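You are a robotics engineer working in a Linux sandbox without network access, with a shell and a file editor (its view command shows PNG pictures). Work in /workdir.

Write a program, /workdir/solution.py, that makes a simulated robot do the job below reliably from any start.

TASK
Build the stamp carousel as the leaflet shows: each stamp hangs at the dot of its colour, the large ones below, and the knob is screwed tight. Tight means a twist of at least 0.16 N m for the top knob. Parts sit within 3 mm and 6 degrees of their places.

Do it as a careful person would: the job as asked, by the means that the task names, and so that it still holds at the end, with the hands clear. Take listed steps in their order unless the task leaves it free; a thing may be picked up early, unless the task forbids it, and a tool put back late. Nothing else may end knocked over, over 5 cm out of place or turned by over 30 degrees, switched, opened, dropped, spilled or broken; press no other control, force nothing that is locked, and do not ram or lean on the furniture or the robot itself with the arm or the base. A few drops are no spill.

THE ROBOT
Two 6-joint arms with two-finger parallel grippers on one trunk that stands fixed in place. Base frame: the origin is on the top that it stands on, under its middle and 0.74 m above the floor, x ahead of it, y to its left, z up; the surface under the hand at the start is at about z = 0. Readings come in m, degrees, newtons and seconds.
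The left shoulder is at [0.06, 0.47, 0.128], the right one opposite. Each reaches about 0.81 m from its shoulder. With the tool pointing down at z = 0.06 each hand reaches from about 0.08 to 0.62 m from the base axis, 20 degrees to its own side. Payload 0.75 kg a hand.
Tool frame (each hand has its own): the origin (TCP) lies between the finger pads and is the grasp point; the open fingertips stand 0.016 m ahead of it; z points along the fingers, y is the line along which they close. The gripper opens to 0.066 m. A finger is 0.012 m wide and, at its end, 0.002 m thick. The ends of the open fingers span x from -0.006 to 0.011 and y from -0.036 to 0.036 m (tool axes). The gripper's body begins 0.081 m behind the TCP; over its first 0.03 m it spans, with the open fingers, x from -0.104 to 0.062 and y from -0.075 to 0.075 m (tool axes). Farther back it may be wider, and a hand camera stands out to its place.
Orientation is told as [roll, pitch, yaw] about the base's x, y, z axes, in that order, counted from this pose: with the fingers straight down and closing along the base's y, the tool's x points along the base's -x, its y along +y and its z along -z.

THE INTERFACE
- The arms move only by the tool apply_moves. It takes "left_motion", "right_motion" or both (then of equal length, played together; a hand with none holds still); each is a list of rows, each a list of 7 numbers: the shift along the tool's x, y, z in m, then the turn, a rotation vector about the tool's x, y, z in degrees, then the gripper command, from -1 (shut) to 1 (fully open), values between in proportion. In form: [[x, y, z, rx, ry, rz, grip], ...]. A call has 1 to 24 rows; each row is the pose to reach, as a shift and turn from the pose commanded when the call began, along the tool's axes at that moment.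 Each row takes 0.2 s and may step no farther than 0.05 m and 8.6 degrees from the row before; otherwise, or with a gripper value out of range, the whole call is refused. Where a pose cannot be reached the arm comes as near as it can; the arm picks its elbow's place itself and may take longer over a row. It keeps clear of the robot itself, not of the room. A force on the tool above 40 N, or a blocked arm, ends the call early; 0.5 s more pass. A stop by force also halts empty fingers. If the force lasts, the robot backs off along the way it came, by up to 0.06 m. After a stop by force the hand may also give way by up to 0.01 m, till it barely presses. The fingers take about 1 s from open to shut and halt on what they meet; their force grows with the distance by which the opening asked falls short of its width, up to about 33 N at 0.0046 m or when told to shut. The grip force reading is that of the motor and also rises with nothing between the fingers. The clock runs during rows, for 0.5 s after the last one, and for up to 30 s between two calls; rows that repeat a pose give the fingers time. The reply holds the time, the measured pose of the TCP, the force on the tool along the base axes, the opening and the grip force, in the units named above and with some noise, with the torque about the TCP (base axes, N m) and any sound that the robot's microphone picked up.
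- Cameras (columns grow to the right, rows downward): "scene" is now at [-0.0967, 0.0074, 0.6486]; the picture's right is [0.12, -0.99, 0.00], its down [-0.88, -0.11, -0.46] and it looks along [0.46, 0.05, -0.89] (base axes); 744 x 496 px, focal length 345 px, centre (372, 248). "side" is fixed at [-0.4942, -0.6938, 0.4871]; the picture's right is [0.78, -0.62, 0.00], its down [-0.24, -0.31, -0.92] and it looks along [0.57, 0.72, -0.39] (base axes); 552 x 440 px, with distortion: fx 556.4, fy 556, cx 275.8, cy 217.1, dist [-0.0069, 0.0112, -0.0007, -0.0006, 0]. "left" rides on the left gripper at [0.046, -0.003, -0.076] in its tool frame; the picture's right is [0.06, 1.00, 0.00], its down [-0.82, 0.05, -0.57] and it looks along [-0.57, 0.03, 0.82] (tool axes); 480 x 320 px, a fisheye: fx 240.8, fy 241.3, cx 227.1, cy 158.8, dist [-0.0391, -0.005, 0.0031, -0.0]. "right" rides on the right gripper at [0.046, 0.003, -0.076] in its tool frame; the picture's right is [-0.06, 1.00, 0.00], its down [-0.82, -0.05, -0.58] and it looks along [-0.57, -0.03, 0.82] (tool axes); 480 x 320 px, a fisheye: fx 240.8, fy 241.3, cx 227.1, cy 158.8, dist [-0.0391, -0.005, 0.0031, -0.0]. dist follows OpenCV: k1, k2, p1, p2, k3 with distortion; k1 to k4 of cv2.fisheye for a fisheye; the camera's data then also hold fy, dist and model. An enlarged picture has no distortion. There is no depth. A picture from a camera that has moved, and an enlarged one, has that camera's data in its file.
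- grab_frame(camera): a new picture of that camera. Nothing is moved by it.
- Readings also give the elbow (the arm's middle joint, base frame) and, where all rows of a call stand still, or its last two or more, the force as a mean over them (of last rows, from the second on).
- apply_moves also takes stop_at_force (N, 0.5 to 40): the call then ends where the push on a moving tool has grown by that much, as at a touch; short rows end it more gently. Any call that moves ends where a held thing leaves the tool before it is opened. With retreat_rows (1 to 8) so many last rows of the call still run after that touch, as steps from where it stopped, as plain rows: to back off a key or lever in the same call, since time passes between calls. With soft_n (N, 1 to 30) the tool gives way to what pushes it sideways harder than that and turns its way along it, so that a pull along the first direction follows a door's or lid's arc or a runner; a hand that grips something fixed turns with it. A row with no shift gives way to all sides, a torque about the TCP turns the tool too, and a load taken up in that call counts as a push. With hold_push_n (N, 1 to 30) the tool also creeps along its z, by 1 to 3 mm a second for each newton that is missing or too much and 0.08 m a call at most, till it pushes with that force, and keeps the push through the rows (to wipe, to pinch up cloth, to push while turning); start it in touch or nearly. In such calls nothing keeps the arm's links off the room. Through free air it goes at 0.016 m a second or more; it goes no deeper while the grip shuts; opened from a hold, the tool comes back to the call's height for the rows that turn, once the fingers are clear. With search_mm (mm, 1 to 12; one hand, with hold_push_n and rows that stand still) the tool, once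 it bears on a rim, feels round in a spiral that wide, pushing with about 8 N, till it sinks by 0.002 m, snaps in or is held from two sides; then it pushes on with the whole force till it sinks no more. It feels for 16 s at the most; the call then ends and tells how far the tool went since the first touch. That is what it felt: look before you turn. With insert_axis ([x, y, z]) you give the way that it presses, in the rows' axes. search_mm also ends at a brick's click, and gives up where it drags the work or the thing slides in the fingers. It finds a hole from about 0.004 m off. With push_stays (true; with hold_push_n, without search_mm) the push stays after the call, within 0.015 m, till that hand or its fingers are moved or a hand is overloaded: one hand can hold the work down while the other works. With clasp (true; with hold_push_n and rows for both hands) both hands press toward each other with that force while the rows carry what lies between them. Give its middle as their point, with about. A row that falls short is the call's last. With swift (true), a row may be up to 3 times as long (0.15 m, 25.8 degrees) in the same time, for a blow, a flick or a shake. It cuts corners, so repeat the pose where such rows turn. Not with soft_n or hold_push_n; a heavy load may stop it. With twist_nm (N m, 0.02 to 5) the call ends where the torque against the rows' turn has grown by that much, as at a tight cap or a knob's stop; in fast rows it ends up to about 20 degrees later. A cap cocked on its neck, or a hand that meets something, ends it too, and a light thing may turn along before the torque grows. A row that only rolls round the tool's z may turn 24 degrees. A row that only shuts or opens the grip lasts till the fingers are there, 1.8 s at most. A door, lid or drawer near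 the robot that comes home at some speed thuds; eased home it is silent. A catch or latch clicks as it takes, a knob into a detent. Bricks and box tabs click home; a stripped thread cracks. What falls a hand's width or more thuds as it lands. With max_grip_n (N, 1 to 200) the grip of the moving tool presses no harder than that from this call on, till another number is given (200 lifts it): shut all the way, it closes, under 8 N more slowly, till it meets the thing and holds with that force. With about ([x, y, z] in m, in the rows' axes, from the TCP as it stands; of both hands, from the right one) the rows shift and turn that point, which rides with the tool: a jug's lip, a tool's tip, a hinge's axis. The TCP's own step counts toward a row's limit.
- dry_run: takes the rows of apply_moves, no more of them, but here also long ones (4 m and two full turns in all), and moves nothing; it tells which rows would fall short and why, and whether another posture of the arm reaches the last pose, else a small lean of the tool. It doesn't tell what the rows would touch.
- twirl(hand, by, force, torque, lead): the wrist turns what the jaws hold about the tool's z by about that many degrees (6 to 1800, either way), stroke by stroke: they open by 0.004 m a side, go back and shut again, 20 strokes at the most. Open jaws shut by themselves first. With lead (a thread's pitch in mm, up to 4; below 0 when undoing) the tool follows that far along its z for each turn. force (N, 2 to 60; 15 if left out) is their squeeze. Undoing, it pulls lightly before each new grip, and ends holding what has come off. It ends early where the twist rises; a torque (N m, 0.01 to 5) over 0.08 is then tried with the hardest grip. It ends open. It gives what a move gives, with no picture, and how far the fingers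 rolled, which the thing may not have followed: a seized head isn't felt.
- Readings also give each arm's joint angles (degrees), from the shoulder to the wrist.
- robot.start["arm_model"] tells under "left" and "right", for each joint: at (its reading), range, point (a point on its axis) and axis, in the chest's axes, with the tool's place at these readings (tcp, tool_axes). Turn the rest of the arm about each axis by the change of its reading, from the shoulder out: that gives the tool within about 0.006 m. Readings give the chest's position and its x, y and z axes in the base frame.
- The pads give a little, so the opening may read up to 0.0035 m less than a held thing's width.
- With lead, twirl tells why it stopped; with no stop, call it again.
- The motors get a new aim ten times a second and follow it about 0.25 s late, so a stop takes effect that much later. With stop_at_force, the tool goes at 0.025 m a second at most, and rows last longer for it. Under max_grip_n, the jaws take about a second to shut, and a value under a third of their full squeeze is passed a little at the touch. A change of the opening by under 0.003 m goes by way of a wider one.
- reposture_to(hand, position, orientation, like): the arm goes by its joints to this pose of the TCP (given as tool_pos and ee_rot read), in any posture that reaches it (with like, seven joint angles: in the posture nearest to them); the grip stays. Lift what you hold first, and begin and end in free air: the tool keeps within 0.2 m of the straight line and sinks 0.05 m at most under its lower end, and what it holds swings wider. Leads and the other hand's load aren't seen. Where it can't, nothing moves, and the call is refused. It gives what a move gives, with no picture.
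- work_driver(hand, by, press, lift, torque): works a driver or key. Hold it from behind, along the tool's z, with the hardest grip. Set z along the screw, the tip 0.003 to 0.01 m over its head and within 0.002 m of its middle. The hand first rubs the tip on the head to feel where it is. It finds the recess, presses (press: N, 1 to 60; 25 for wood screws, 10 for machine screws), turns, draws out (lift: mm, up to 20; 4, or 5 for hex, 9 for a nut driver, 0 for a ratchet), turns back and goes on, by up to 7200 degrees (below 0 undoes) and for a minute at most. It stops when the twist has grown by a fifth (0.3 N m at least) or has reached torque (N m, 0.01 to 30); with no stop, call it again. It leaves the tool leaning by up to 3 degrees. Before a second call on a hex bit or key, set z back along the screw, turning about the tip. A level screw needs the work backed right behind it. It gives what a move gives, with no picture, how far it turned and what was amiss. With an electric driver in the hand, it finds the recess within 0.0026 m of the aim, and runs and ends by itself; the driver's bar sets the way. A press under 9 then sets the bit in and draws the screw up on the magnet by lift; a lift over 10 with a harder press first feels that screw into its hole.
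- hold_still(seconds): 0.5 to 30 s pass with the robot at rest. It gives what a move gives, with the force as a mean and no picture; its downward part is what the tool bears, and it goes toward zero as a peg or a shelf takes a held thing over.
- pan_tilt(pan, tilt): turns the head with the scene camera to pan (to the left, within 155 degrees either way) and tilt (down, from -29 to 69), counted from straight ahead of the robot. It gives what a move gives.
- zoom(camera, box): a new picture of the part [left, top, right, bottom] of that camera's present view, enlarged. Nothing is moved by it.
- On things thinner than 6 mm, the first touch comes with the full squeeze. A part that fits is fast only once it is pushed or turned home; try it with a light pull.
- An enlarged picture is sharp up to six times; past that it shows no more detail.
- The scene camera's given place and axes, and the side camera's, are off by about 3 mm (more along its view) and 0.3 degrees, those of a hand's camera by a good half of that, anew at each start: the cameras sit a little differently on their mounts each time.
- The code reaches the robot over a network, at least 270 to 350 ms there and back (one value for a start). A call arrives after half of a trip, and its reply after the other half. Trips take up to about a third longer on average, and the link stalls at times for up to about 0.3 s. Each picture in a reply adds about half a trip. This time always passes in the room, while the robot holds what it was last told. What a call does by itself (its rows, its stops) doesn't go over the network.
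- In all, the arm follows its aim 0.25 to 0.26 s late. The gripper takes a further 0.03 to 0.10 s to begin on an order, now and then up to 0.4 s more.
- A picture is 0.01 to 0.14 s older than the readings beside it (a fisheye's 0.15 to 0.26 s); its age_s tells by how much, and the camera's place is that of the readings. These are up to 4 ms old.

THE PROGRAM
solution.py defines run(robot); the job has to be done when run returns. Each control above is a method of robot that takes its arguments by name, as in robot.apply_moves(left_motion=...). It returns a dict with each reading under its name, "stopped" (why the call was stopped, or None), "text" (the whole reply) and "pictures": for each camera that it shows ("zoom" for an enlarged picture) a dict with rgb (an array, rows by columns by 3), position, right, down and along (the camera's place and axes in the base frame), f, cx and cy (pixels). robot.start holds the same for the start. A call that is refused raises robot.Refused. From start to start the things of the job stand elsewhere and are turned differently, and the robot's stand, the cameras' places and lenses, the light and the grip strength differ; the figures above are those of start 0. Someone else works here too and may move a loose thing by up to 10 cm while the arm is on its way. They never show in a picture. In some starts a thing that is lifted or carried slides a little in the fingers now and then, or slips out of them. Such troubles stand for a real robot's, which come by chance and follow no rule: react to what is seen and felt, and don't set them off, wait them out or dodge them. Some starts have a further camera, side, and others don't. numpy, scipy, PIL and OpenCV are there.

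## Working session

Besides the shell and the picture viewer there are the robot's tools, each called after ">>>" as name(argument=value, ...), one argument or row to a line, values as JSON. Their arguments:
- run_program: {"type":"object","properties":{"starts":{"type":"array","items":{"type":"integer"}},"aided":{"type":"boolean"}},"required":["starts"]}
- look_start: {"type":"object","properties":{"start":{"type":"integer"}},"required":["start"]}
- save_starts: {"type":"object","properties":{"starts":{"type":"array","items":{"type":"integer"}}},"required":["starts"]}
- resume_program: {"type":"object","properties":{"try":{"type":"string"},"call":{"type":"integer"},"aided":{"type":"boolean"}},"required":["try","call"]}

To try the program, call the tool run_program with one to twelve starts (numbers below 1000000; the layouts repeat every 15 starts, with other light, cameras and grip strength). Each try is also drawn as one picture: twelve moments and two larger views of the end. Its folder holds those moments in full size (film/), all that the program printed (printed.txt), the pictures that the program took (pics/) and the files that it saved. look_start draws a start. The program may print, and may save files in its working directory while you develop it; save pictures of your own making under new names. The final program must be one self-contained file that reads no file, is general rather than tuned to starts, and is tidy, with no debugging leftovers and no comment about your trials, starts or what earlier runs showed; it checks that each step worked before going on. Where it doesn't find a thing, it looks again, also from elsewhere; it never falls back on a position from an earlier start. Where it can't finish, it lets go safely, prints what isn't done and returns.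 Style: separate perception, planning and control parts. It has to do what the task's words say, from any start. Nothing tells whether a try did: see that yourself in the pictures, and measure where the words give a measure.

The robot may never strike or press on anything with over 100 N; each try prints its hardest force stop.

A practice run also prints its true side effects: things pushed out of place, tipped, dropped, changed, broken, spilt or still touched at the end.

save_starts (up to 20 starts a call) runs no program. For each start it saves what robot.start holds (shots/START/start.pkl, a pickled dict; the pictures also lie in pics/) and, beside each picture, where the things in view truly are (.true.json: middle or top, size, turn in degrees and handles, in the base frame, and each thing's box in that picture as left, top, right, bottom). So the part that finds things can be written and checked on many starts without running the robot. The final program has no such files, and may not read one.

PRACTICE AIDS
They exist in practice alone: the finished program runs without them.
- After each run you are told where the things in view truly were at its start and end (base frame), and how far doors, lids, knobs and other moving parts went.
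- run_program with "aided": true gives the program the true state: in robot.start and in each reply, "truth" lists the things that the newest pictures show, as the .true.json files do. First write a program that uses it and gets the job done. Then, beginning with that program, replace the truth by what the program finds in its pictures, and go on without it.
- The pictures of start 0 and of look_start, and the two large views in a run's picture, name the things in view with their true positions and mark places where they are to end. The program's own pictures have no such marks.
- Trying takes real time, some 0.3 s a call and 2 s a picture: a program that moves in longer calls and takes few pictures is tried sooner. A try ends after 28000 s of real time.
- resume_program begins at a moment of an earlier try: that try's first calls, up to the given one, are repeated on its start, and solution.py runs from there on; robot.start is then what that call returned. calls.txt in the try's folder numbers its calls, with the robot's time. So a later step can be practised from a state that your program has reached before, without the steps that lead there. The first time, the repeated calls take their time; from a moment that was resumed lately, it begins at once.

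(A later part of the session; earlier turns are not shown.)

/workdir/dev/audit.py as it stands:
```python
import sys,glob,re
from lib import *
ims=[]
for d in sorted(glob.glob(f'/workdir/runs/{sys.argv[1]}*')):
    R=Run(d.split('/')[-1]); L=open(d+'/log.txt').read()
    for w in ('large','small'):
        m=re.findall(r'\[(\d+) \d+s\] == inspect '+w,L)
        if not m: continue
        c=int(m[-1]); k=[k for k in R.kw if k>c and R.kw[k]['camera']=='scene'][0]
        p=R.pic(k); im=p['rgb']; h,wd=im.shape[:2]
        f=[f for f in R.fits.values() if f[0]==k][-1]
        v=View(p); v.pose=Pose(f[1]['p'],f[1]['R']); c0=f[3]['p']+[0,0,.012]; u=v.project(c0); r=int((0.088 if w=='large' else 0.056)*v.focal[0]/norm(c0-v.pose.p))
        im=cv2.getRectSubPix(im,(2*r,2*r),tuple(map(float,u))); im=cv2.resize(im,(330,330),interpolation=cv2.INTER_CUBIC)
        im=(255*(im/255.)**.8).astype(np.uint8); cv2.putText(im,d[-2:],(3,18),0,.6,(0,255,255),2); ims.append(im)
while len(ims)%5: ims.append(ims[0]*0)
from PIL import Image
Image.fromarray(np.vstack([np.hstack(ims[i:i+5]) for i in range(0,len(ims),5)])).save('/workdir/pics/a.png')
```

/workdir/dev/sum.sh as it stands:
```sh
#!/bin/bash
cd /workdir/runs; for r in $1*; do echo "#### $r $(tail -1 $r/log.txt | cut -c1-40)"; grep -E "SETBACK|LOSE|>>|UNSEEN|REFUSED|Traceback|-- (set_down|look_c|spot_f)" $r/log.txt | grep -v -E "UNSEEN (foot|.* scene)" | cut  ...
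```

```bash
cd /workdir; bash dev/br 039_start37 1 22; echo; bash dev/br 041_start8 1 22; echo;  bash dev/br 040_start6 1 9; python3 dev/lint.py; cp -r src old/src8
```

```text
[76 127s]   found large wheel fit 55 0.69 [191.4  96.   41.2] tilt 155.1 yaw -82.7 err [-3.  -0.6  3.1] true tilt 155
[78 148s]     travel left [155. 193. 110.] miss [ 2.3 -0.6  0.4] q [-70.  -7. 121.  -0.  65.   2.] F [-0.5, -0.8, 3.1] w 35.1
[79 148s]     seen large wheel left [192.1  96.5  39.2] tilt 155.3 yaw -82.8 err [-2.3 -0.1  1.1] true tilt 155
[79 148s]   -- take left large wheel 
[81 167s]     travel left [ 98. 128. 101.] miss [-1.2  0.1 -0.5] q [-107.    2.  125.   50.   62.  -24.] F [0.5, -1.2, 3.6] w 21.1
[82 167s]     seen large wheel left [192.6  96.2  39.2] tilt 155.4 yaw -82.8 err [-1.8 -0.5  1.1] true tilt 155
[83 170s]     glide miss [0.4 0.4 0.2] F [-0.9, -0.1, 3.2] w 21.1
[84 173s]     glide miss [-0.2  1.3 -1.4] F [-0.8, -0.3, -5.0] w 21.1
[85 175s]     grip (0, 25) 23.2 F [-0.3, -0.9, -0.7] w 3.6
[86 177s]     glide miss [-0.3  1.  -2.8] F [0.1, 0.2, -5.3] w 3.4 load [202.8  94.7  74.5] tilt 132.7 yaw -91.2 err [-3.7  3.1  2.7] true tilt 133
[86 177s]   -- set_down left
[89 190s]     travel left [199. 308. 155.] miss [2.1 1.  0.2] q [-19. -10. 127. -32.  93.  48.] F [5.5, -2.8, -0.6] w 3.4 load [151.7 282.3  91.7] tilt 47.5 yaw -85.0 err
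[90 192s]     glide miss [ 0.3 -0.3  0.7] F [1.9, 0.4, 4.8] w 3.4 load [149.6 281.   67.6] tilt 47.1 yaw -85.1 err [-2.2  4.   1.3] true tilt 45
[90 192s]   LOSE large wheel [149.6 281.   67.6] tilt 47.1 yaw -85.1 err [-2.2  4.   1.3] true tilt 45
[91 194s]     grip (0.020999999999999998,) 0.0 F [-1.2, -0.5, 0.1] w 21.6
[93 202s]     glide miss [-0.9 -0.1 -0.6] F [-0.5, -0.8, -4.8] w 21.6
[96 205s]   found large wheel fit 134 0.85 [160.1 286.7  17.8] tilt 6.7 yaw -132.5 err [-2.7 -0.3  2.7] true tilt 7
[96 205s]   -- take left large wheel 
[98 223s]     travel left [161. 288.  72.] miss [ 1.7 -1.1  2.3] q [-61. -35. 154.   1.  39. -16.] F [2.6, -2.8, 0.7] w 34.6
[99 223s]     seen large wheel left [161.  287.4  16.1] tilt 6.7 yaw -132.7 err [-1.9  0.3  1. ] true tilt 7
[100 225s]     glide miss [0.6 0.7 1.2] F [0.8, 0.1, 4.5] w 34.6
[101 226s]     settle 1 [0.3 0.1 0.1] trim [-0.04 -0.01  0.02  0.04 -0.02 -0.07]

[445 666s]   found small wheel fit 1098 0.71 [181.5  89.6 100.5] tilt 179.8 yaw -47.0 err [2.6 2.4 1.5] true tilt 180
[447 882s]     travel left [151. 185. 110.] miss [ 0.4 -0.8  1.2] q [-74.  -6. 120.   3.  66.   1.] F [1.0, -1.0, 4.7] w 35.2
[448 882s]     seen small wheel left [181.9  89.7  99.7] tilt 179.8 yaw -47.0 err [3.  2.6 0.7] true tilt 180
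[448 882s]   -- take left small wheel 
[450 892s]     travel left [220. 152. 132.] miss [1.  0.4 1.1] q [-43.  -2. 123. -47.  60.  14.] F [1.0, -1.6, 4.1] w 20.8
[451 892s]     seen small wheel left [181.8  89.4 100.1] tilt 179.8 yaw -47.1 err [2.9 2.3 1.1] true tilt 180
[452 894s]     glide miss [ 0.2 -0.2  1.9] F [1.4, -1.2, 4.0] w 20.8
[453 896s]     settle 1 [ 0.2 -0.5  0.4] trim [ 0.02 -0.09  0.1  -0.12 -0.03  0.11]
[454 899s]     glide miss [ 0.6  0.4 -0.9] F [1.0, 1.2, -5.2] w 20.8
[455 900s]     grip (0, 25) 23.8 F [0.4, 2.9, -0.8] w 3.2
[456 902s]     glide miss [-1.4  0.2 -0.7] F [-1.0, 0.2, -5.3] w 3.2 load [177.9  84.9 129. ] tilt 132.9 yaw -41.8 err [ 4.6 -0.8 -0.8] true tilt 133
[456 902s]   -- set_down left
[458 909s]     travel left [183. 283. 108.] miss [-1.  -0.8  0.5] q [-82.   1. 124.  30.  90. -57.] F [0.8, -1.7, 2.3] w 3.2 load [197.3 312.8  68.7] tilt 47.1 yaw -19.8 
[459 911s]     glide miss [-0.1 -0.9  0.9] F [0.3, -1.5, 5.8] w 3.2 load [198.5 312.6  44.1] tilt 47.1 yaw -20.0 err [ 6.6  2.7 -0.1] true tilt 47
[459 911s]   LOSE small wheel [198.5 312.6  44.1] tilt 47.1 yaw -20.0 err [ 6.6  2.7 -0.1] true tilt 47
[460 912s]     grip (0.020999999999999998,) 0.2 F [0.3, -1.8, 2.7] w 20.8
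[461 917s]     glide miss [0.3 2.3 0.1] F [0.3, 1.1, -5.0] w 20.8
[464 921s]   found small wheel fit 1123 0.88 [189.2 307.9   9.7] tilt 0.3 yaw -9.0 err [0.3 1.9 1.7] true tilt 0
[464 921s]   -- take left small wheel 
[466 936s]     travel left [188. 309.  64.] miss [ 0.8 -1.7  0.9] q [-53. -33. 155.   2.  38.   1.] F [4.4, -3.3, 1.3] w 35.2
[467 936s]     seen small wheel left [189.7 308.1   8.8] tilt 0.0 yaw -9.1 err [0.8 2.1 0.8] true tilt 0
[468 938s]     glide miss [ 1.3 -0.4  0.1] F [2.1, 0.2, 3.6] w 35.2

[328 481s]   found small wheel fit 42 0.91 [61.4 69.5  9.5] tilt 1.6 yaw 66.9 err [-8.3 -0.3  9.5] true tilt 0
[328 481s]   -- take left small wheel 
[330 502s]     travel left [62. 71. 64.] miss [ 0.3 -0.3 -0. ] q [-89.   4. 120.  -4.  32.   3.] F [0.1, 1.3, 2.4] w 35.0
[331 502s]     seen small wheel left [63.7 70.4  1.2] tilt 0.4 yaw 66.9 err [-6.2  0.5  1.2] true tilt 0
[332 505s]     glide miss [ 0.3 -0.9  0.9] F [1.8, -0.6, 3.6] w 35.0
[334 507s]     settle 2 [ 0.5 -1.  -0. ] trim [ 0.   -0.07  0.14 -0.13 -0.07  0.14]
[335 508s]     grip (0, 25) 20.8 F [0.1, -4.7, 0.5] w 18.4
[336 510s]     glide miss [-0.   0.4 -0.9] F [0.6, -0.5, -5.4] w 18.4 load [63.7 70.8 22.3] tilt 0.3 yaw 66.8 err [-4.2  1.   1.3] true tilt 0
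[339 516s]     travel left [141. -35. 228.] miss [1.5 0.8 0.4] q [-81.  17.  70.  -0.  71.   0.] F [-1.9, 10.4, -4.1] w 18.4 load [143.  -34.5 203.4] tilt 0.2 yaw 75.8 er
unused globals set()
attrs not defined ['Refused', 'T', 'add', 'all', 'any', 'append', 'apply_moves', 'as_euler', 'as_matrix', 'as_rotvec', 'astype', 'cholesky', 'discard', 'dry_run', 'from_euler', 'from_matrix', 'fromkeys', 'get', 'grab_frame', 'index', 'items', 'join', 'max', 'mean', 'min', 'norm', 'pan_tilt', 'pop', 'reposture_to', 'reshape', 'round', 'solve', 'sort', 'stop', 'sum', 'svd', 'tolist', 'values', 'zoom']
defs unused []
long []
```

```bash
cd /workdir/runs; for r in 008 016 021 029 030 032; do echo "== $r"; grep -H SETBACK ${r}_*/log.txt | cut -c1-150 | head -12; done; cd ..; ./mk; cp solution.py old/solution_042.py
```

```text
== 008
== 016
016_start17/log.txt:[408 618s] SETBACK the left arm finds no way
016_start17/log.txt:[415 618s] SETBACK the left arm finds no way
016_start17/log.txt:[422 618s] SETBACK the left arm finds no way
016_start17/log.txt:[429 618s] SETBACK the left arm finds no way
016_start17/log.txt:[436 618s] SETBACK the left arm finds no way
016_start17/log.txt:[443 618s] SETBACK the left arm finds no way
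016_start17/log.txt:[450 618s] SETBACK the left arm finds no way
016_start19/log.txt:[198 302s] SETBACK the green large stamp is not where it was
016_start20/log.txt:[29 62s] SETBACK the fingers missed the short sleeve
016_start27/log.txt:[436 653s] SETBACK the left arm falls short (row 4: the arm would meet the robot's body; short by 0.009 m and 0.0 degrees)
== 021
021_start44/log.txt:[432 632s] SETBACK the left arm falls short (row 4: the arm would meet the robot's body; short by 0.006 m and 0.0 degrees)
021_start49/log.txt:[118 191s] SETBACK the blue large stamp is not where it was
== 029
029_start51/log.txt:[442 698s] SETBACK the fingers do not get round the knob
029_start54/log.txt:[140 224s] SETBACK the pink large stamp is not where it was
029_start56/log.txt:[230 348s] SETBACK the pink large stamp is not where it was
029_start58/log.txt:[71 116s] SETBACK the large wheel slipped out of the left hand
029_start58/log.txt:[336 505s] SETBACK the small wheel slipped out of the left hand
029_start59/log.txt:[158 256s] SETBACK the teal large stamp is not where it was
== 030
030_start63/log.txt:[441 644s] SETBACK the white small stamp does not hang right
030_start67/log.txt:[131 206s] SETBACK the pink large stamp is not where it was
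030_start70/log.txt:[353 539s] SETBACK the right arm falls short (row 2: the arm would meet the robot's body; short by 0.007 m and 0.0 degrees)
030_start71/log.txt:[304 467s] SETBACK the small wheel slipped out of the left hand
== 032
032_start69/log.txt:[178 271s] SETBACK the blue large stamp is not where it was
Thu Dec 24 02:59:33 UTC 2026grep: 008_*/log.txt: No such file or directory
```

>>> run_program(
  starts=[73,74,75,76,77,78,79,80,81,82,83,84],
)

```text
start 73: the program ran to its end; ended at 858 s after 576 calls; force stops 0; side effects: none; picture: runs/042_start73/film.png
truly, at the start (base frame, m): carousel foot middle [0.143, 0.009, 0.09], turned -61.0 degrees; short sleeve middle [0.195, 0.165, 0.032], turned -92.0 degrees; large wheel middle [0.143, 0.293, 0.018], turned -67.0 degrees; large stamp middle [0.145, -0.223, 0.035], turned -88.0 degrees; large stamp middle [0.017, -0.286, 0.035], turned -88.0 degrees; large stamp middle [0.083, -0.342, 0.035], turned -88.0 degrees; large stamp middle [0.208, -0.163, 0.035], turned -88.0 degrees; large stamp middle [0.078, -0.167, 0.035], turned -88.0 degrees; large stamp middle [0.211, -0.28, 0.035], turned -88.0 degrees; large stamp middle [0.015, -0.227, 0.035], turned -88.0 degrees; large stamp middle [0.146, -0.282, 0.035], turned -88.0 degrees; long sleeve middle [0.133, 0.165, 0.037], turned -92.0 degrees; small wheel middle [0.023, 0.202, 0.018], turned -67.0 degrees; small stamp middle [0.018, -0.344, 0.035], turned -88.0 degrees; small stamp middle [0.08, -0.225, 0.035], turned -88.0 degrees; small stamp middle [0.013, -0.169, 0.035], turned -88.0 degrees
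truly, at the end (base frame, m): carousel foot middle [0.143, 0.009, 0.09], turned -62.0 degrees; short sleeve middle [0.143, 0.009, 0.046], turned -85.0 degrees; large wheel middle [0.143, 0.009, 0.08], turned -122.0 degrees; large stamp middle [0.087, 0.045, 0.069], turned 139.0 degrees; large stamp middle [0.077, -0.006, 0.069], turned 155.0 degrees; large stamp middle [0.109, -0.047, 0.069], turned 17.0 degrees; large stamp middle [0.158, -0.055, 0.069], turned -76.0 degrees; large stamp middle [0.2, -0.025, 0.069], turned -56.0 degrees; large stamp middle [0.207, 0.025, 0.069], turned 24.0 degrees; large stamp middle [0.178, 0.066, 0.069], turned 21.0 degrees; large stamp middle [0.128, 0.074, 0.069], turned 100.0 degrees; long sleeve middle [0.143, 0.009, 0.119], turned -98.0 degrees; small wheel middle [0.143, 0.009, 0.158], turned 106.0 degrees; small stamp middle [0.178, 0.019, 0.147], turned 54.0 degrees; small stamp middle [0.143, 0.046, 0.147], turned 79.0 degrees; small stamp middle [0.108, 0.021, 0.147], turned -166.0 degrees
The carousel is built, its knob tight.

start 74: the program ran to its end; ended at 895 s after 580 calls; force stops 0; side effects: none; picture: runs/042_start74/film.png
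truly, at the start (base frame, m): carousel foot middle [0.165, 0.016, 0.09], turned -88.0 degrees; short sleeve middle [0.186, 0.156, 0.032], turned -97.0 degrees; large wheel middle [0.145, 0.287, 0.018], turned -72.0 degrees; large stamp middle [0.142, -0.224, 0.035], turned -88.0 degrees; large stamp middle [0.014, -0.286, 0.035], turned -88.0 degrees; large stamp middle [0.081, -0.342, 0.035], turned -88.0 degrees; large stamp middle [0.206, -0.163, 0.035], turned -88.0 degrees; large stamp middle [0.076, -0.167, 0.035], turned -88.0 degrees; large stamp middle [0.209, -0.28, 0.035], turned -88.0 degrees; large stamp middle [0.013, -0.227, 0.035], turned -88.0 degrees; large stamp middle [0.144, -0.282, 0.035], turned -88.0 degrees; long sleeve middle [0.124, 0.161, 0.037], turned -97.0 degrees; small wheel middle [0.017, 0.208, 0.018], turned -72.0 degrees; small stamp middle [0.016, -0.344, 0.035], turned -88.0 degrees; small stamp middle [0.078, -0.225, 0.035], turned -88.0 degrees; small stamp middle [0.011, -0.169, 0.035], turned -88.0 degrees
truly, at the end (base frame, m): carousel foot middle [0.164, 0.017, 0.09], turned -89.0 degrees; short sleeve middle [0.164, 0.017, 0.046], turned -96.0 degrees; large wheel middle [0.164, 0.017, 0.08], turned -174.0 degrees; large stamp middle [0.157, 0.083, 0.069], turned 92.0 degrees; large stamp middle [0.113, 0.059, 0.069], turned 103.0 degrees; large stamp middle [0.097, 0.011, 0.069], turned 69.0 degrees; large stamp middle [0.122, -0.034, 0.069], turned -73.0 degrees; large stamp middle [0.171, -0.049, 0.069], turned -104.0 degrees; large stamp middle [0.215, -0.024, 0.069], turned -26.0 degrees; large stamp middle [0.23, 0.024, 0.069], turned -30.0 degrees; large stamp middle [0.206, 0.068, 0.069], turned 53.0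 degrees; long sleeve middle [0.164, 0.017, 0.119], turned -101.0 degrees; small wheel middle [0.163, 0.016, 0.158], turned 99.0 degrees; small stamp middle [0.201, 0.022, 0.147], turned 88.0 degrees; small stamp middle [0.17, 0.053, 0.147], turned 79.0 degrees; small stamp middle [0.13, 0.033, 0.147], turned -170.0 degrees
The carousel is built, its knob tight.

start 75: the program ran to its end; ended at 885 s after 569 calls; force stops 0; side effects: none; picture: runs/042_start75/film.png
truly, at the start (base frame, m): carousel foot middle [0.144, -0.024, 0.09], turned -67.0 degrees; short sleeve middle [0.199, 0.157, 0.032], turned -89.0 degrees; large wheel middle [0.141, 0.283, 0.018], turned -64.0 degrees; large stamp middle [0.138, -0.228, 0.035], turned -88.0 degrees; large stamp middle [0.01, -0.291, 0.035], turned -88.0 degrees; large stamp middle [0.077, -0.347, 0.035], turned -88.0 degrees; large stamp middle [0.201, -0.168, 0.035], turned -88.0 degrees; large stamp middle [0.071, -0.172, 0.035], turned -88.0 degrees; large stamp middle [0.205, -0.285, 0.035], turned -88.0 degrees; large stamp middle [0.008, -0.232, 0.035], turned -88.0 degrees; large stamp middle [0.14, -0.287, 0.035], turned -88.0 degrees; long sleeve middle [0.137, 0.154, 0.037], turned -89.0 degrees; small wheel middle [0.024, 0.187, 0.018], turned -64.0 degrees; small stamp middle [0.012, -0.349, 0.035], turned -88.0 degrees; small stamp middle [0.073, -0.23, 0.035], turned -88.0 degrees; small stamp middle [0.006, -0.174, 0.035], turned -88.0 degrees
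truly, at the end (base frame, m): carousel foot middle [0.143, -0.022, 0.09], turned -69.0 degrees; short sleeve middle [0.143, -0.022, 0.046], turned -101.0 degrees; large wheel middle [0.143, -0.022, 0.08], turned -125.0 degrees; large stamp middle [0.089, 0.017, 0.069], turned 140.0 degrees; large stamp middle [0.077, -0.033, 0.069], turned 152.0 degrees; large stamp middle [0.105, -0.076, 0.069], turned 2.0 degrees; large stamp middle [0.155, -0.087, 0.069], turned -78.0 degrees; large stamp middle [0.197, -0.06, 0.069], turned -56.0 degrees; large stamp middle [0.208, -0.011, 0.069], turned 24.0 degrees; large stamp middle [0.181, 0.032, 0.069], turned 19.0 degrees; large stamp middle [0.132, 0.044, 0.069], turned 100.0 degrees; long sleeve middle [0.143, -0.022, 0.119], turned -105.0 degrees; small wheel middle [0.142, -0.022, 0.158], turned 106.0 degrees; small stamp middle [0.179, -0.011, 0.147], turned 12.0 degrees; small stamp middle [0.143, 0.015, 0.147], turned 85.0 degrees; small stamp middle [0.107, -0.009, 0.147], turned -165.0 degrees
The carousel is built, its knob tight.

start 76: the program ran to its end; ended at 898 s after 568 calls; force stops 0; side effects: none; picture: runs/042_start76/film.png
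truly, at the start (base frame, m): carousel foot middle [0.138, -0.006, 0.09], turned -77.0 degrees; short sleeve middle [0.201, 0.15, 0.032], turned -83.0 degrees; large wheel middle [0.131, 0.268, 0.018], turned -58.0 degrees; large stamp middle [0.137, -0.222, 0.035], turned -91.0 degrees; large stamp middle [0.006, -0.279, 0.035], turned -91.0 degrees; large stamp middle [0.071, -0.338, 0.035], turned -91.0 degrees; large stamp middle [0.202, -0.164, 0.035], turned -91.0 degrees; large stamp middle [0.072, -0.163, 0.035], turned -91.0 degrees; large stamp middle [0.201, -0.281, 0.035], turned -91.0 degrees; large stamp middle [0.007, -0.221, 0.035], turned -91.0 degrees; large stamp middle [0.136, -0.281, 0.035], turned -91.0 degrees; long sleeve middle [0.14, 0.141, 0.037], turned -83.0 degrees; small wheel middle [0.025, 0.161, 0.018], turned -58.0 degrees; small stamp middle [0.006, -0.338, 0.035], turned -91.0 degrees; small stamp middle [0.072, -0.221, 0.035], turned -91.0 degrees; small stamp middle [0.007, -0.162, 0.035], turned -91.0 degrees
truly, at the end (base frame, m): carousel foot middle [0.139, -0.007, 0.09], turned -77.0 degrees; short sleeve middle [0.139, -0.006, 0.046], turned -90.0 degrees; large wheel middle [0.139, -0.006, 0.08], turned -127.0 degrees; large stamp middle [0.086, 0.034, 0.069], turned 136.0 degrees; large stamp middle [0.073, -0.015, 0.069], turned 147.0 degrees; large stamp middle [0.099, -0.059, 0.069], turned 12.0 degrees; large stamp middle [0.148, -0.072, 0.069], turned -81.0 degrees; large stamp middle [0.193, -0.045, 0.069], turned -59.0 degrees; large stamp middle [0.204, 0.003, 0.069], turned 21.0 degrees; large stamp middle [0.179, 0.047, 0.069], turned 15.0 degrees; large stamp middle [0.13, 0.06, 0.069], turned 95.0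 degrees; long sleeve middle [0.139, -0.006, 0.119], turned -106.0 degrees; small wheel middle [0.139, -0.007, 0.158], turned 101.0 degrees; small stamp middle [0.177, 0.001, 0.147], turned 22.0 degrees; small stamp middle [0.144, 0.03, 0.147], turned 77.0 degrees; small stamp middle [0.105, 0.009, 0.147], turned -169.0 degrees
The carousel is built, its knob tight.

start 77: the program ran to its end; ended at 936 s after 602 calls; force stops 0; side effects: none; picture: runs/042_start77/film.png
truly, at the start (base frame, m): carousel foot middle [0.16, -0.04, 0.09], turned -93.0 degrees; short sleeve middle [0.188, 0.142, 0.032], turned -94.0 degrees; large wheel middle [0.141, 0.272, 0.018], turned -69.0 degrees; large stamp middle [0.143, -0.217, 0.035], turned -88.0 degrees; large stamp middle [0.015, -0.279, 0.035], turned -88.0 degrees; large stamp middle [0.081, -0.335, 0.035], turned -88.0 degrees; large stamp middle [0.206, -0.156, 0.035], turned -88.0 degrees; large stamp middle [0.076, -0.16, 0.035], turned -88.0 degrees; large stamp middle [0.21, -0.273, 0.035], turned -88.0 degrees; large stamp middle [0.013, -0.22, 0.035], turned -88.0 degrees; large stamp middle [0.145, -0.275, 0.035], turned -88.0 degrees; long sleeve middle [0.126, 0.145, 0.037], turned -94.0 degrees; small wheel middle [0.017, 0.187, 0.018], turned -69.0 degrees; small stamp middle [0.016, -0.337, 0.035], turned -88.0 degrees; small stamp middle [0.078, -0.219, 0.035], turned -88.0 degrees; small stamp middle [0.011, -0.162, 0.035], turned -88.0 degrees
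truly, at the end (base frame, m): carousel foot middle [0.162, -0.043, 0.09], turned -98.0 degrees; short sleeve middle [0.163, -0.043, 0.046], turned -101.0 degrees; large wheel middle [0.163, -0.042, 0.08], turned -133.0 degrees; large stamp middle [0.115, 0.003, 0.069], turned 130.0 degrees; large stamp middle [0.096, -0.044, 0.069], turned 145.0 degrees; large stamp middle [0.118, -0.091, 0.069], turned -5.0 degrees; large stamp middle [0.165, -0.108, 0.069], turned -101.0 degrees; large stamp middle [0.211, -0.087, 0.069], turned -62.0 degrees; large stamp middle [0.229, -0.04, 0.069], turned 17.0 degrees; large stamp middle [0.209, 0.006, 0.069], turned 13.0 degrees; large stamp middle [0.161, 0.024, 0.069], turned 91.0 degrees; long sleeve middle [0.162, -0.043, 0.119], turned -108.0 degrees; small wheel middle [0.162, -0.043, 0.158], turned 91.0 degrees; small stamp middle [0.2, -0.041, 0.147], turned 17.0 degrees; small stamp middle [0.173, -0.007, 0.147], turned 69.0 degrees; small stamp middle [0.132, -0.021, 0.147], turned -178.0 degrees
The carousel is built, its knob tight.

start 78: the program ran to its end; ended at 827 s after 573 calls; force stops 0; side effects: none; picture: runs/042_start78/film.png
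truly, at the start (base frame, m): carousel foot middle [0.131, 0.017, 0.09], turned -82.0 degrees; short sleeve middle [0.211, 0.17, 0.032], turned -81.0 degrees; large wheel middle [0.137, 0.286, 0.018], turned -56.0 degrees; large stamp middle [0.137, -0.195, 0.035], turned -84.0 degrees; large stamp middle [0.014, -0.266, 0.035], turned -84.0 degrees; large stamp middle [0.084, -0.317, 0.035], turned -84.0 degrees; large stamp middle [0.196, -0.13, 0.035], turned -84.0 degrees; large stamp middle [0.067, -0.143, 0.035], turned -84.0 degrees; large stamp middle [0.208, -0.246, 0.035], turned -84.0 degrees; large stamp middle [0.008, -0.207, 0.035], turned -84.0 degrees; large stamp middle [0.143, -0.253, 0.035], turned -84.0 degrees; long sleeve middle [0.15, 0.159, 0.037], turned -81.0 degrees; small wheel middle [0.035, 0.176, 0.018], turned -56.0 degrees; small stamp middle [0.019, -0.324, 0.035], turned -84.0 degrees; small stamp middle [0.073, -0.201, 0.035], turned -84.0 degrees; small stamp middle [0.002, -0.149, 0.035], turned -84.0 degrees
truly, at the end (base frame, m): carousel foot middle [0.131, 0.017, 0.09], turned -82.0 degrees; short sleeve middle [0.132, 0.017, 0.046], turned -85.0 degrees; large wheel middle [0.131, 0.017, 0.08], turned -125.0 degrees; large stamp middle [0.077, 0.056, 0.069], turned 141.0 degrees; large stamp middle [0.066, 0.006, 0.069], turned 157.0 degrees; large stamp middle [0.093, -0.037, 0.069], turned -81.0 degrees; large stamp middle [0.142, -0.048, 0.069], turned -74.0 degrees; large stamp middle [0.186, -0.02, 0.069], turned -51.0 degrees; large stamp middle [0.197, 0.029, 0.069], turned 24.0 degrees; large stamp middle [0.17, 0.072, 0.069], turned 26.0 degrees; large stamp middle [0.12, 0.083, 0.069], turned 102.0 degrees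; long sleeve middle [0.131, 0.017, 0.119], turned -103.0 degrees; small wheel middle [0.131, 0.017, 0.158], turned 161.0 degrees; small stamp middle [0.143, 0.052, 0.147], turned 58.0 degrees; small stamp middle [0.101, 0.04, 0.147], turned 108.0 degrees; small stamp middle [0.101, -0.004, 0.147], turned -104.0 degrees
The carousel is built, its knob tight.

start 79: the program ran to its end; ended at 841 s after 569 calls; force stops 0; side effects: none; picture: runs/042_start79/film.png
truly, at the start (base frame, m): carousel foot middle [0.149, 0.024, 0.09], turned -95.0 degrees; short sleeve middle [0.211, 0.172, 0.032], turned -88.0 degrees; large wheel middle [0.151, 0.296, 0.018], turned -63.0 degrees; large stamp middle [0.13, -0.216, 0.035], turned -93.0 degrees; large stamp middle [-0.003, -0.268, 0.035], turned -93.0 degrees; large stamp middle [0.059, -0.33, 0.035], turned -93.0 degrees; large stamp middle [0.198, -0.161, 0.035], turned -93.0 degrees; large stamp middle [0.068, -0.155, 0.035], turned -93.0 degrees; large stamp middle [0.192, -0.278, 0.035], turned -93.0 degrees; large stamp middle [0.0, -0.21, 0.035], turned -93.0 degrees; large stamp middle [0.127, -0.275, 0.035], turned -93.0 degrees; long sleeve middle [0.149, 0.168, 0.037], turned -88.0 degrees; small wheel middle [0.036, 0.198, 0.018], turned -63.0 degrees; small stamp middle [-0.006, -0.326, 0.035], turned -93.0 degrees; small stamp middle [0.065, -0.213, 0.035], turned -93.0 degrees; small stamp middle [0.003, -0.151, 0.035], turned -93.0 degrees
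truly, at the end (base frame, m): carousel foot middle [0.149, 0.024, 0.09], turned -96.0 degrees; short sleeve middle [0.149, 0.024, 0.046], turned -95.0 degrees; large wheel middle [0.149, 0.024, 0.08], turned -124.0 degrees; large stamp middle [0.094, 0.062, 0.069], turned 134.0 degrees; large stamp middle [0.084, 0.013, 0.069], turned 145.0 degrees; large stamp middle [0.111, -0.03, 0.069], turned 19.0 degrees; large stamp middle [0.161, -0.041, 0.069], turned -82.0 degrees; large stamp middle [0.204, -0.013, 0.069], turned -60.0 degrees; large stamp middle [0.215, 0.037, 0.069], turned 17.0 degrees; large stamp middle [0.187, 0.079, 0.069], turned 21.0 degrees; large stamp middle [0.137, 0.09, 0.069], turned 91.0 degrees; long sleeve middle [0.148, 0.025, 0.119], turned -103.0 degrees; small wheel middle [0.148, 0.024, 0.158], turned 98.0 degrees; small stamp middle [0.186, 0.03, 0.147], turned 13.0 degrees; small stamp middle [0.155, 0.061, 0.147], turned 75.0 degrees; small stamp middle [0.116, 0.042, 0.147], turned -176.0 degrees
The carousel is built, its knob tight.

start 80: the program ran to its end; ended at 874 s after 564 calls; force stops 0; side effects: none; picture: runs/042_start80/film.png
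truly, at the start (base frame, m): carousel foot middle [0.138, 0.009, 0.09], turned -109.0 degrees; short sleeve middle [0.202, 0.169, 0.032], turned -88.0 degrees; large wheel middle [0.141, 0.292, 0.018], turned -63.0 degrees; large stamp middle [0.154, -0.211, 0.035], turned -91.0 degrees; large stamp middle [0.023, -0.269, 0.035], turned -91.0 degrees; large stamp middle [0.088, -0.328, 0.035], turned -91.0 degrees; large stamp middle [0.22, -0.153, 0.035], turned -91.0 degrees; large stamp middle [0.09, -0.152, 0.035], turned -91.0 degrees; large stamp middle [0.218, -0.27, 0.035], turned -91.0 degrees; large stamp middle [0.024, -0.21, 0.035], turned -91.0 degrees; large stamp middle [0.153, -0.27, 0.035], turned -91.0 degrees; long sleeve middle [0.14, 0.164, 0.037], turned -88.0 degrees; small wheel middle [0.027, 0.193, 0.018], turned -63.0 degrees; small stamp middle [0.023, -0.327, 0.035], turned -91.0 degrees; small stamp middle [0.089, -0.211, 0.035], turned -91.0 degrees; small stamp middle [0.025, -0.152, 0.035], turned -91.0 degrees
truly, at the end (base frame, m): carousel foot middle [0.136, 0.01, 0.09], turned -111.0 degrees; short sleeve middle [0.136, 0.01, 0.046], turned -101.0 degrees; large wheel middle [0.136, 0.01, 0.08], turned -127.0 degrees; large stamp middle [0.083, 0.05, 0.069], turned 138.0 degrees; large stamp middle [0.07, 0.001, 0.069], turned 152.0 degrees; large stamp middle [0.096, -0.042, 0.069], turned 19.0 degrees; large stamp middle [0.146, -0.055, 0.069], turned -80.0 degrees; large stamp middle [0.189, -0.029, 0.069], turned -58.0 degrees; large stamp middle [0.202, 0.021, 0.069], turned 21.0 degrees; large stamp middle [0.176, 0.064, 0.069], turned 20.0 degrees; large stamp middle [0.127, 0.076, 0.069], turned 98.0 degrees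; long sleeve middle [0.136, 0.01, 0.119], turned -106.0 degrees; small wheel middle [0.136, 0.01, 0.158], turned 100.0 degrees; small stamp middle [0.174, 0.017, 0.147], turned 91.0 degrees; small stamp middle [0.141, 0.047, 0.147], turned 83.0 degrees; small stamp middle [0.103, 0.026, 0.147], turned -167.0 degrees
The carousel is built, its knob tight.

start 81: the program ran to its end; ended at 878 s after 594 calls; force stops 0; side effects: none; picture: runs/042_start81/film.png
truly, at the start (base frame, m): carousel foot middle [0.145, -0.037, 0.09], turned -83.0 degrees; short sleeve middle [0.199, 0.141, 0.032], turned -92.0 degrees; large wheel middle [0.147, 0.269, 0.018], turned -67.0 degrees; large stamp middle [0.154, -0.229, 0.035], turned -92.0 degrees; large stamp middle [0.022, -0.283, 0.035], turned -92.0 degrees; large stamp middle [0.085, -0.344, 0.035], turned -92.0 degrees; large stamp middle [0.221, -0.173, 0.035], turned -92.0 degrees; large stamp middle [0.091, -0.168, 0.035], turned -92.0 degrees; large stamp middle [0.217, -0.29, 0.035], turned -92.0 degrees; large stamp middle [0.024, -0.224, 0.035], turned -92.0 degrees; large stamp middle [0.152, -0.287, 0.035], turned -92.0 degrees; long sleeve middle [0.137, 0.141, 0.037], turned -92.0 degrees; small wheel middle [0.026, 0.178, 0.018], turned -67.0 degrees; small stamp middle [0.02, -0.341, 0.035], turned -92.0 degrees; small stamp middle [0.089, -0.227, 0.035], turned -92.0 degrees; small stamp middle [0.026, -0.166, 0.035], turned -92.0 degrees
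truly, at the end (base frame, m): carousel foot middle [0.144, -0.037, 0.09], turned -84.0 degrees; short sleeve middle [0.144, -0.036, 0.046], turned -109.0 degrees; large wheel middle [0.144, -0.037, 0.08], turned -32.0 degrees; large stamp middle [0.108, -0.092, 0.069], turned -48.0 degrees; large stamp middle [0.159, -0.101, 0.069], turned -117.0 degrees; large stamp middle [0.201, -0.072, 0.069], turned 3.0 degrees; large stamp middle [0.209, -0.021, 0.069], turned 67.0 degrees; large stamp middle [0.18, 0.02, 0.069], turned 88.0 degrees; large stamp middle [0.13, 0.028, 0.069], turned 168.0 degrees; large stamp middle [0.088, -0.002, 0.069], turned 164.0 degrees; large stamp middle [0.079, -0.051, 0.069], turned -115.0 degrees; long sleeve middle [0.144, -0.037, 0.119], turned -105.0 degrees; small wheel middle [0.144, -0.037, 0.158], turned 105.0 degrees; small stamp middle [0.181, -0.027, 0.147], turned 107.0 degrees; small stamp middle [0.145, 0.0, 0.147], turned 82.0 degrees; small stamp middle [0.109, -0.024, 0.147], turned -163.0 degrees
The carousel is built, its knob tight.

start 82: the program ran to its end; ended at 878 s after 554 calls; force stops 0; side effects: none; picture: runs/042_start82/film.png
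truly, at the start (base frame, m): carousel foot middle [0.162, -0.022, 0.09], turned -85.0 degrees; short sleeve middle [0.196, 0.152, 0.032], turned -89.0 degrees; large wheel middle [0.137, 0.277, 0.018], turned -64.0 degrees; large stamp middle [0.147, -0.206, 0.035], turned -89.0 degrees; large stamp middle [0.018, -0.266, 0.035], turned -89.0 degrees; large stamp middle [0.084, -0.324, 0.035], turned -89.0 degrees; large stamp middle [0.211, -0.146, 0.035], turned -89.0 degrees; large stamp middle [0.081, -0.148, 0.035], turned -89.0 degrees; large stamp middle [0.213, -0.263, 0.035], turned -89.0 degrees; large stamp middle [0.017, -0.208, 0.035], turned -89.0 degrees; large stamp middle [0.148, -0.264, 0.035], turned -89.0 degrees; long sleeve middle [0.134, 0.149, 0.037], turned -89.0 degrees; small wheel middle [0.022, 0.18, 0.018], turned -64.0 degrees; small stamp middle [0.019, -0.325, 0.035], turned -89.0 degrees; small stamp middle [0.082, -0.207, 0.035], turned -89.0 degrees; small stamp middle [0.016, -0.149, 0.035], turned -89.0 degrees
truly, at the end (base frame, m): carousel foot middle [0.162, -0.022, 0.09], turned -86.0 degrees; short sleeve middle [0.162, -0.022, 0.046], turned -82.0 degrees; large wheel middle [0.162, -0.022, 0.08], turned -127.0 degrees; large stamp middle [0.109, 0.018, 0.069], turned 135.0 degrees; large stamp middle [0.096, -0.031, 0.069], turned 151.0 degrees; large stamp middle [0.123, -0.076, 0.069], turned -89.0 degrees; large stamp middle [0.172, -0.087, 0.069], turned -81.0 degrees; large stamp middle [0.216, -0.061, 0.069], turned -57.0 degrees; large stamp middle [0.228, -0.012, 0.069], turned 21.0 degrees; large stamp middle [0.202, 0.031, 0.069], turned 19.0 degrees; large stamp middle [0.154, 0.044, 0.069], turned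 96.0 degrees; long sleeve middle [0.162, -0.022, 0.119], turned -92.0 degrees; small wheel middle [0.162, -0.022, 0.158], turned 165.0 degrees; small stamp middle [0.173, 0.015, 0.147], turned 65.0 degrees; small stamp middle [0.131, 0.0, 0.147], turned 108.0 degrees; small stamp middle [0.133, -0.044, 0.147], turned -108.0 degrees
The carousel is built, its knob tight.

start 83: the program ran to its end; ended at 860 s after 570 calls; force stops 0; side effects: none; picture: runs/042_start83/film.png
truly, at the start (base frame, m): carousel foot middle [0.173, 0.015, 0.09], turned -81.0 degrees; short sleeve middle [0.213, 0.153, 0.032], turned -85.0 degrees; large wheel middle [0.146, 0.274, 0.018], turned -60.0 degrees; large stamp middle [0.128, -0.205, 0.035], turned -84.0 degrees; large stamp middle [0.004, -0.275, 0.035], turned -84.0 degrees; large stamp middle [0.074, -0.327, 0.035], turned -84.0 degrees; large stamp middle [0.187, -0.14, 0.035], turned -84.0 degrees; large stamp middle [0.057, -0.153, 0.035], turned -84.0 degrees; large stamp middle [0.198, -0.257, 0.035], turned -84.0 degrees; large stamp middle [-0.002, -0.217, 0.035], turned -84.0 degrees; large stamp middle [0.133, -0.263, 0.035], turned -84.0 degrees; long sleeve middle [0.152, 0.146, 0.037], turned -85.0 degrees; small wheel middle [0.037, 0.17, 0.018], turned -60.0 degrees; small stamp middle [0.01, -0.334, 0.035], turned -84.0 degrees; small stamp middle [0.063, -0.211, 0.035], turned -84.0 degrees; small stamp middle [-0.007, -0.159, 0.035], turned -84.0 degrees
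truly, at the end (base frame, m): carousel foot middle [0.173, 0.015, 0.09], turned -81.0 degrees; short sleeve middle [0.174, 0.015, 0.046], turned -94.0 degrees; large wheel middle [0.173, 0.015, 0.08], turned -129.0 degrees; large stamp middle [0.122, 0.058, 0.069], turned 136.0 degrees; large stamp middle [0.107, 0.009, 0.069], turned 149.0 degrees; large stamp middle [0.132, -0.036, 0.069], turned 18.0 degrees; large stamp middle [0.18, -0.05, 0.069], turned -81.0 degrees; large stamp middle [0.225, -0.026, 0.069], turned -57.0 degrees; large stamp middle [0.239, 0.023, 0.069], turned 21.0 degrees; large stamp middle [0.215, 0.067, 0.069], turned 19.0 degrees; large stamp middle [0.166, 0.082, 0.069], turned 96.0 degrees; long sleeve middle [0.173, 0.015, 0.119], turned -87.0 degrees; small wheel middle [0.173, 0.015, 0.158], turned 162.0 degrees; small stamp middle [0.185, 0.05, 0.147], turned 37.0 degrees; small stamp middle [0.142, 0.038, 0.147], turned 106.0 degrees; small stamp middle [0.144, -0.008, 0.147], turned -106.0 degrees
The carousel is built, its knob tight.

start 84: the program ran to its end; ended at 921 s after 613 calls; force stops 0; side effects: none; picture: runs/042_start84/film.png
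truly, at the start (base frame, m): carousel foot middle [0.16, -0.045, 0.09], turned -102.0 degrees; short sleeve middle [0.218, 0.176, 0.032], turned -80.0 degrees; large wheel middle [0.14, 0.291, 0.018], turned -55.0 degrees; large stamp middle [0.142, -0.23, 0.035], turned -90.0 degrees; large stamp middle [0.012, -0.289, 0.035], turned -90.0 degrees; large stamp middle [0.077, -0.347, 0.035], turned -90.0 degrees; large stamp middle [0.207, -0.172, 0.035], turned -90.0 degrees; large stamp middle [0.077, -0.172, 0.035], turned -90.0 degrees; large stamp middle [0.207, -0.289, 0.035], turned -90.0 degrees; large stamp middle [0.012, -0.23, 0.035], turned -90.0 degrees; large stamp middle [0.142, -0.289, 0.035], turned -90.0 degrees; long sleeve middle [0.157, 0.164, 0.037], turned -80.0 degrees; small wheel middle [0.041, 0.177, 0.018], turned -55.0 degrees; small stamp middle [0.012, -0.347, 0.035], turned -90.0 degrees; small stamp middle [0.077, -0.23, 0.035], turned -90.0 degrees; small stamp middle [0.012, -0.172, 0.035], turned -90.0 degrees
truly, at the end (base frame, m): carousel foot middle [0.16, -0.045, 0.09], turned -103.0 degrees; short sleeve middle [0.16, -0.045, 0.046], turned -98.0 degrees; large wheel middle [0.16, -0.045, 0.08], turned -125.0 degrees; large stamp middle [0.106, -0.006, 0.069], turned 137.0 degrees; large stamp middle [0.094, -0.055, 0.069], turned 149.0 degrees; large stamp middle [0.122, -0.099, 0.069], turned -2.0 degrees; large stamp middle [0.172, -0.11, 0.069], turned -75.0 degrees; large stamp middle [0.215, -0.083, 0.069], turned -58.0 degrees; large stamp middle [0.225, -0.033, 0.069], turned 23.0 degrees; large stamp middle [0.199, 0.01, 0.069], turned 19.0 degrees; large stamp middle [0.149, 0.021, 0.069], turned 99.0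 degrees; long sleeve middle [0.16, -0.045, 0.119], turned -88.0 degrees; small wheel middle [0.16, -0.045, 0.158], turned 167.0 degrees; small stamp middle [0.168, -0.009, 0.147], turned 24.0 degrees; small stamp middle [0.128, -0.025, 0.147], turned 108.0 degrees; small stamp middle [0.132, -0.069, 0.147], turned -112.0 degrees
Setback: the large wheel slipped out of the left hand
The carousel is built, its knob tight.
```

```bash
cd /workdir; bash dev/sum.sh 042 | cut -c1-220; cd dev; python3 audit.py 042 | tail -15; cat audit.py | tail -3
```

```text
#### 042_start73 [576 854s] cpu 115.75735831
#### 042_start74 [580 890s] cpu 117.568570842
#### 042_start75 [569 881s] cpu 116.816252046
#### 042_start76 [568 893s] cpu 120.653090498
#### 042_start77 [602 931s] cpu 118.558506183
#### 042_start78 [573 823s] cpu 119.269237732
#### 042_start79 [569 837s] cpu 115.229006488
#### 042_start80 [564 870s] cpu 118.817578722
#### 042_start81 [594 874s] cpu 122.715912077
[169 259s]   LOSE red large stamp [ 150.8 -227.4    8. ] tilt 0.0 yaw -0.0 
#### 042_start82 [554 872s] cpu 111.808252997
#### 042_start83 [570 855s] cpu 118.017797475
#### 042_start84 [613 916s] cpu 129.928009409
[70 111s]   >> apply_moves stopped in row 1 (left hand): the held thing left the tool; the commanded pose is now the measured one
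[70 111s]   LOSE large wheel [144.8 289.4  33.8] tilt 0.3 yaw 35.7 
[71 112s] SETBACK the large wheel slipped out of the left hand
while len(ims)%5: ims.append(ims[0]*0)
from PIL import Image
Image.fromarray(np.vstack([np.hstack(ims[i:i+5]) for i in range(0,len(ims),5)])).save('/workdir/pics/a.png')
```

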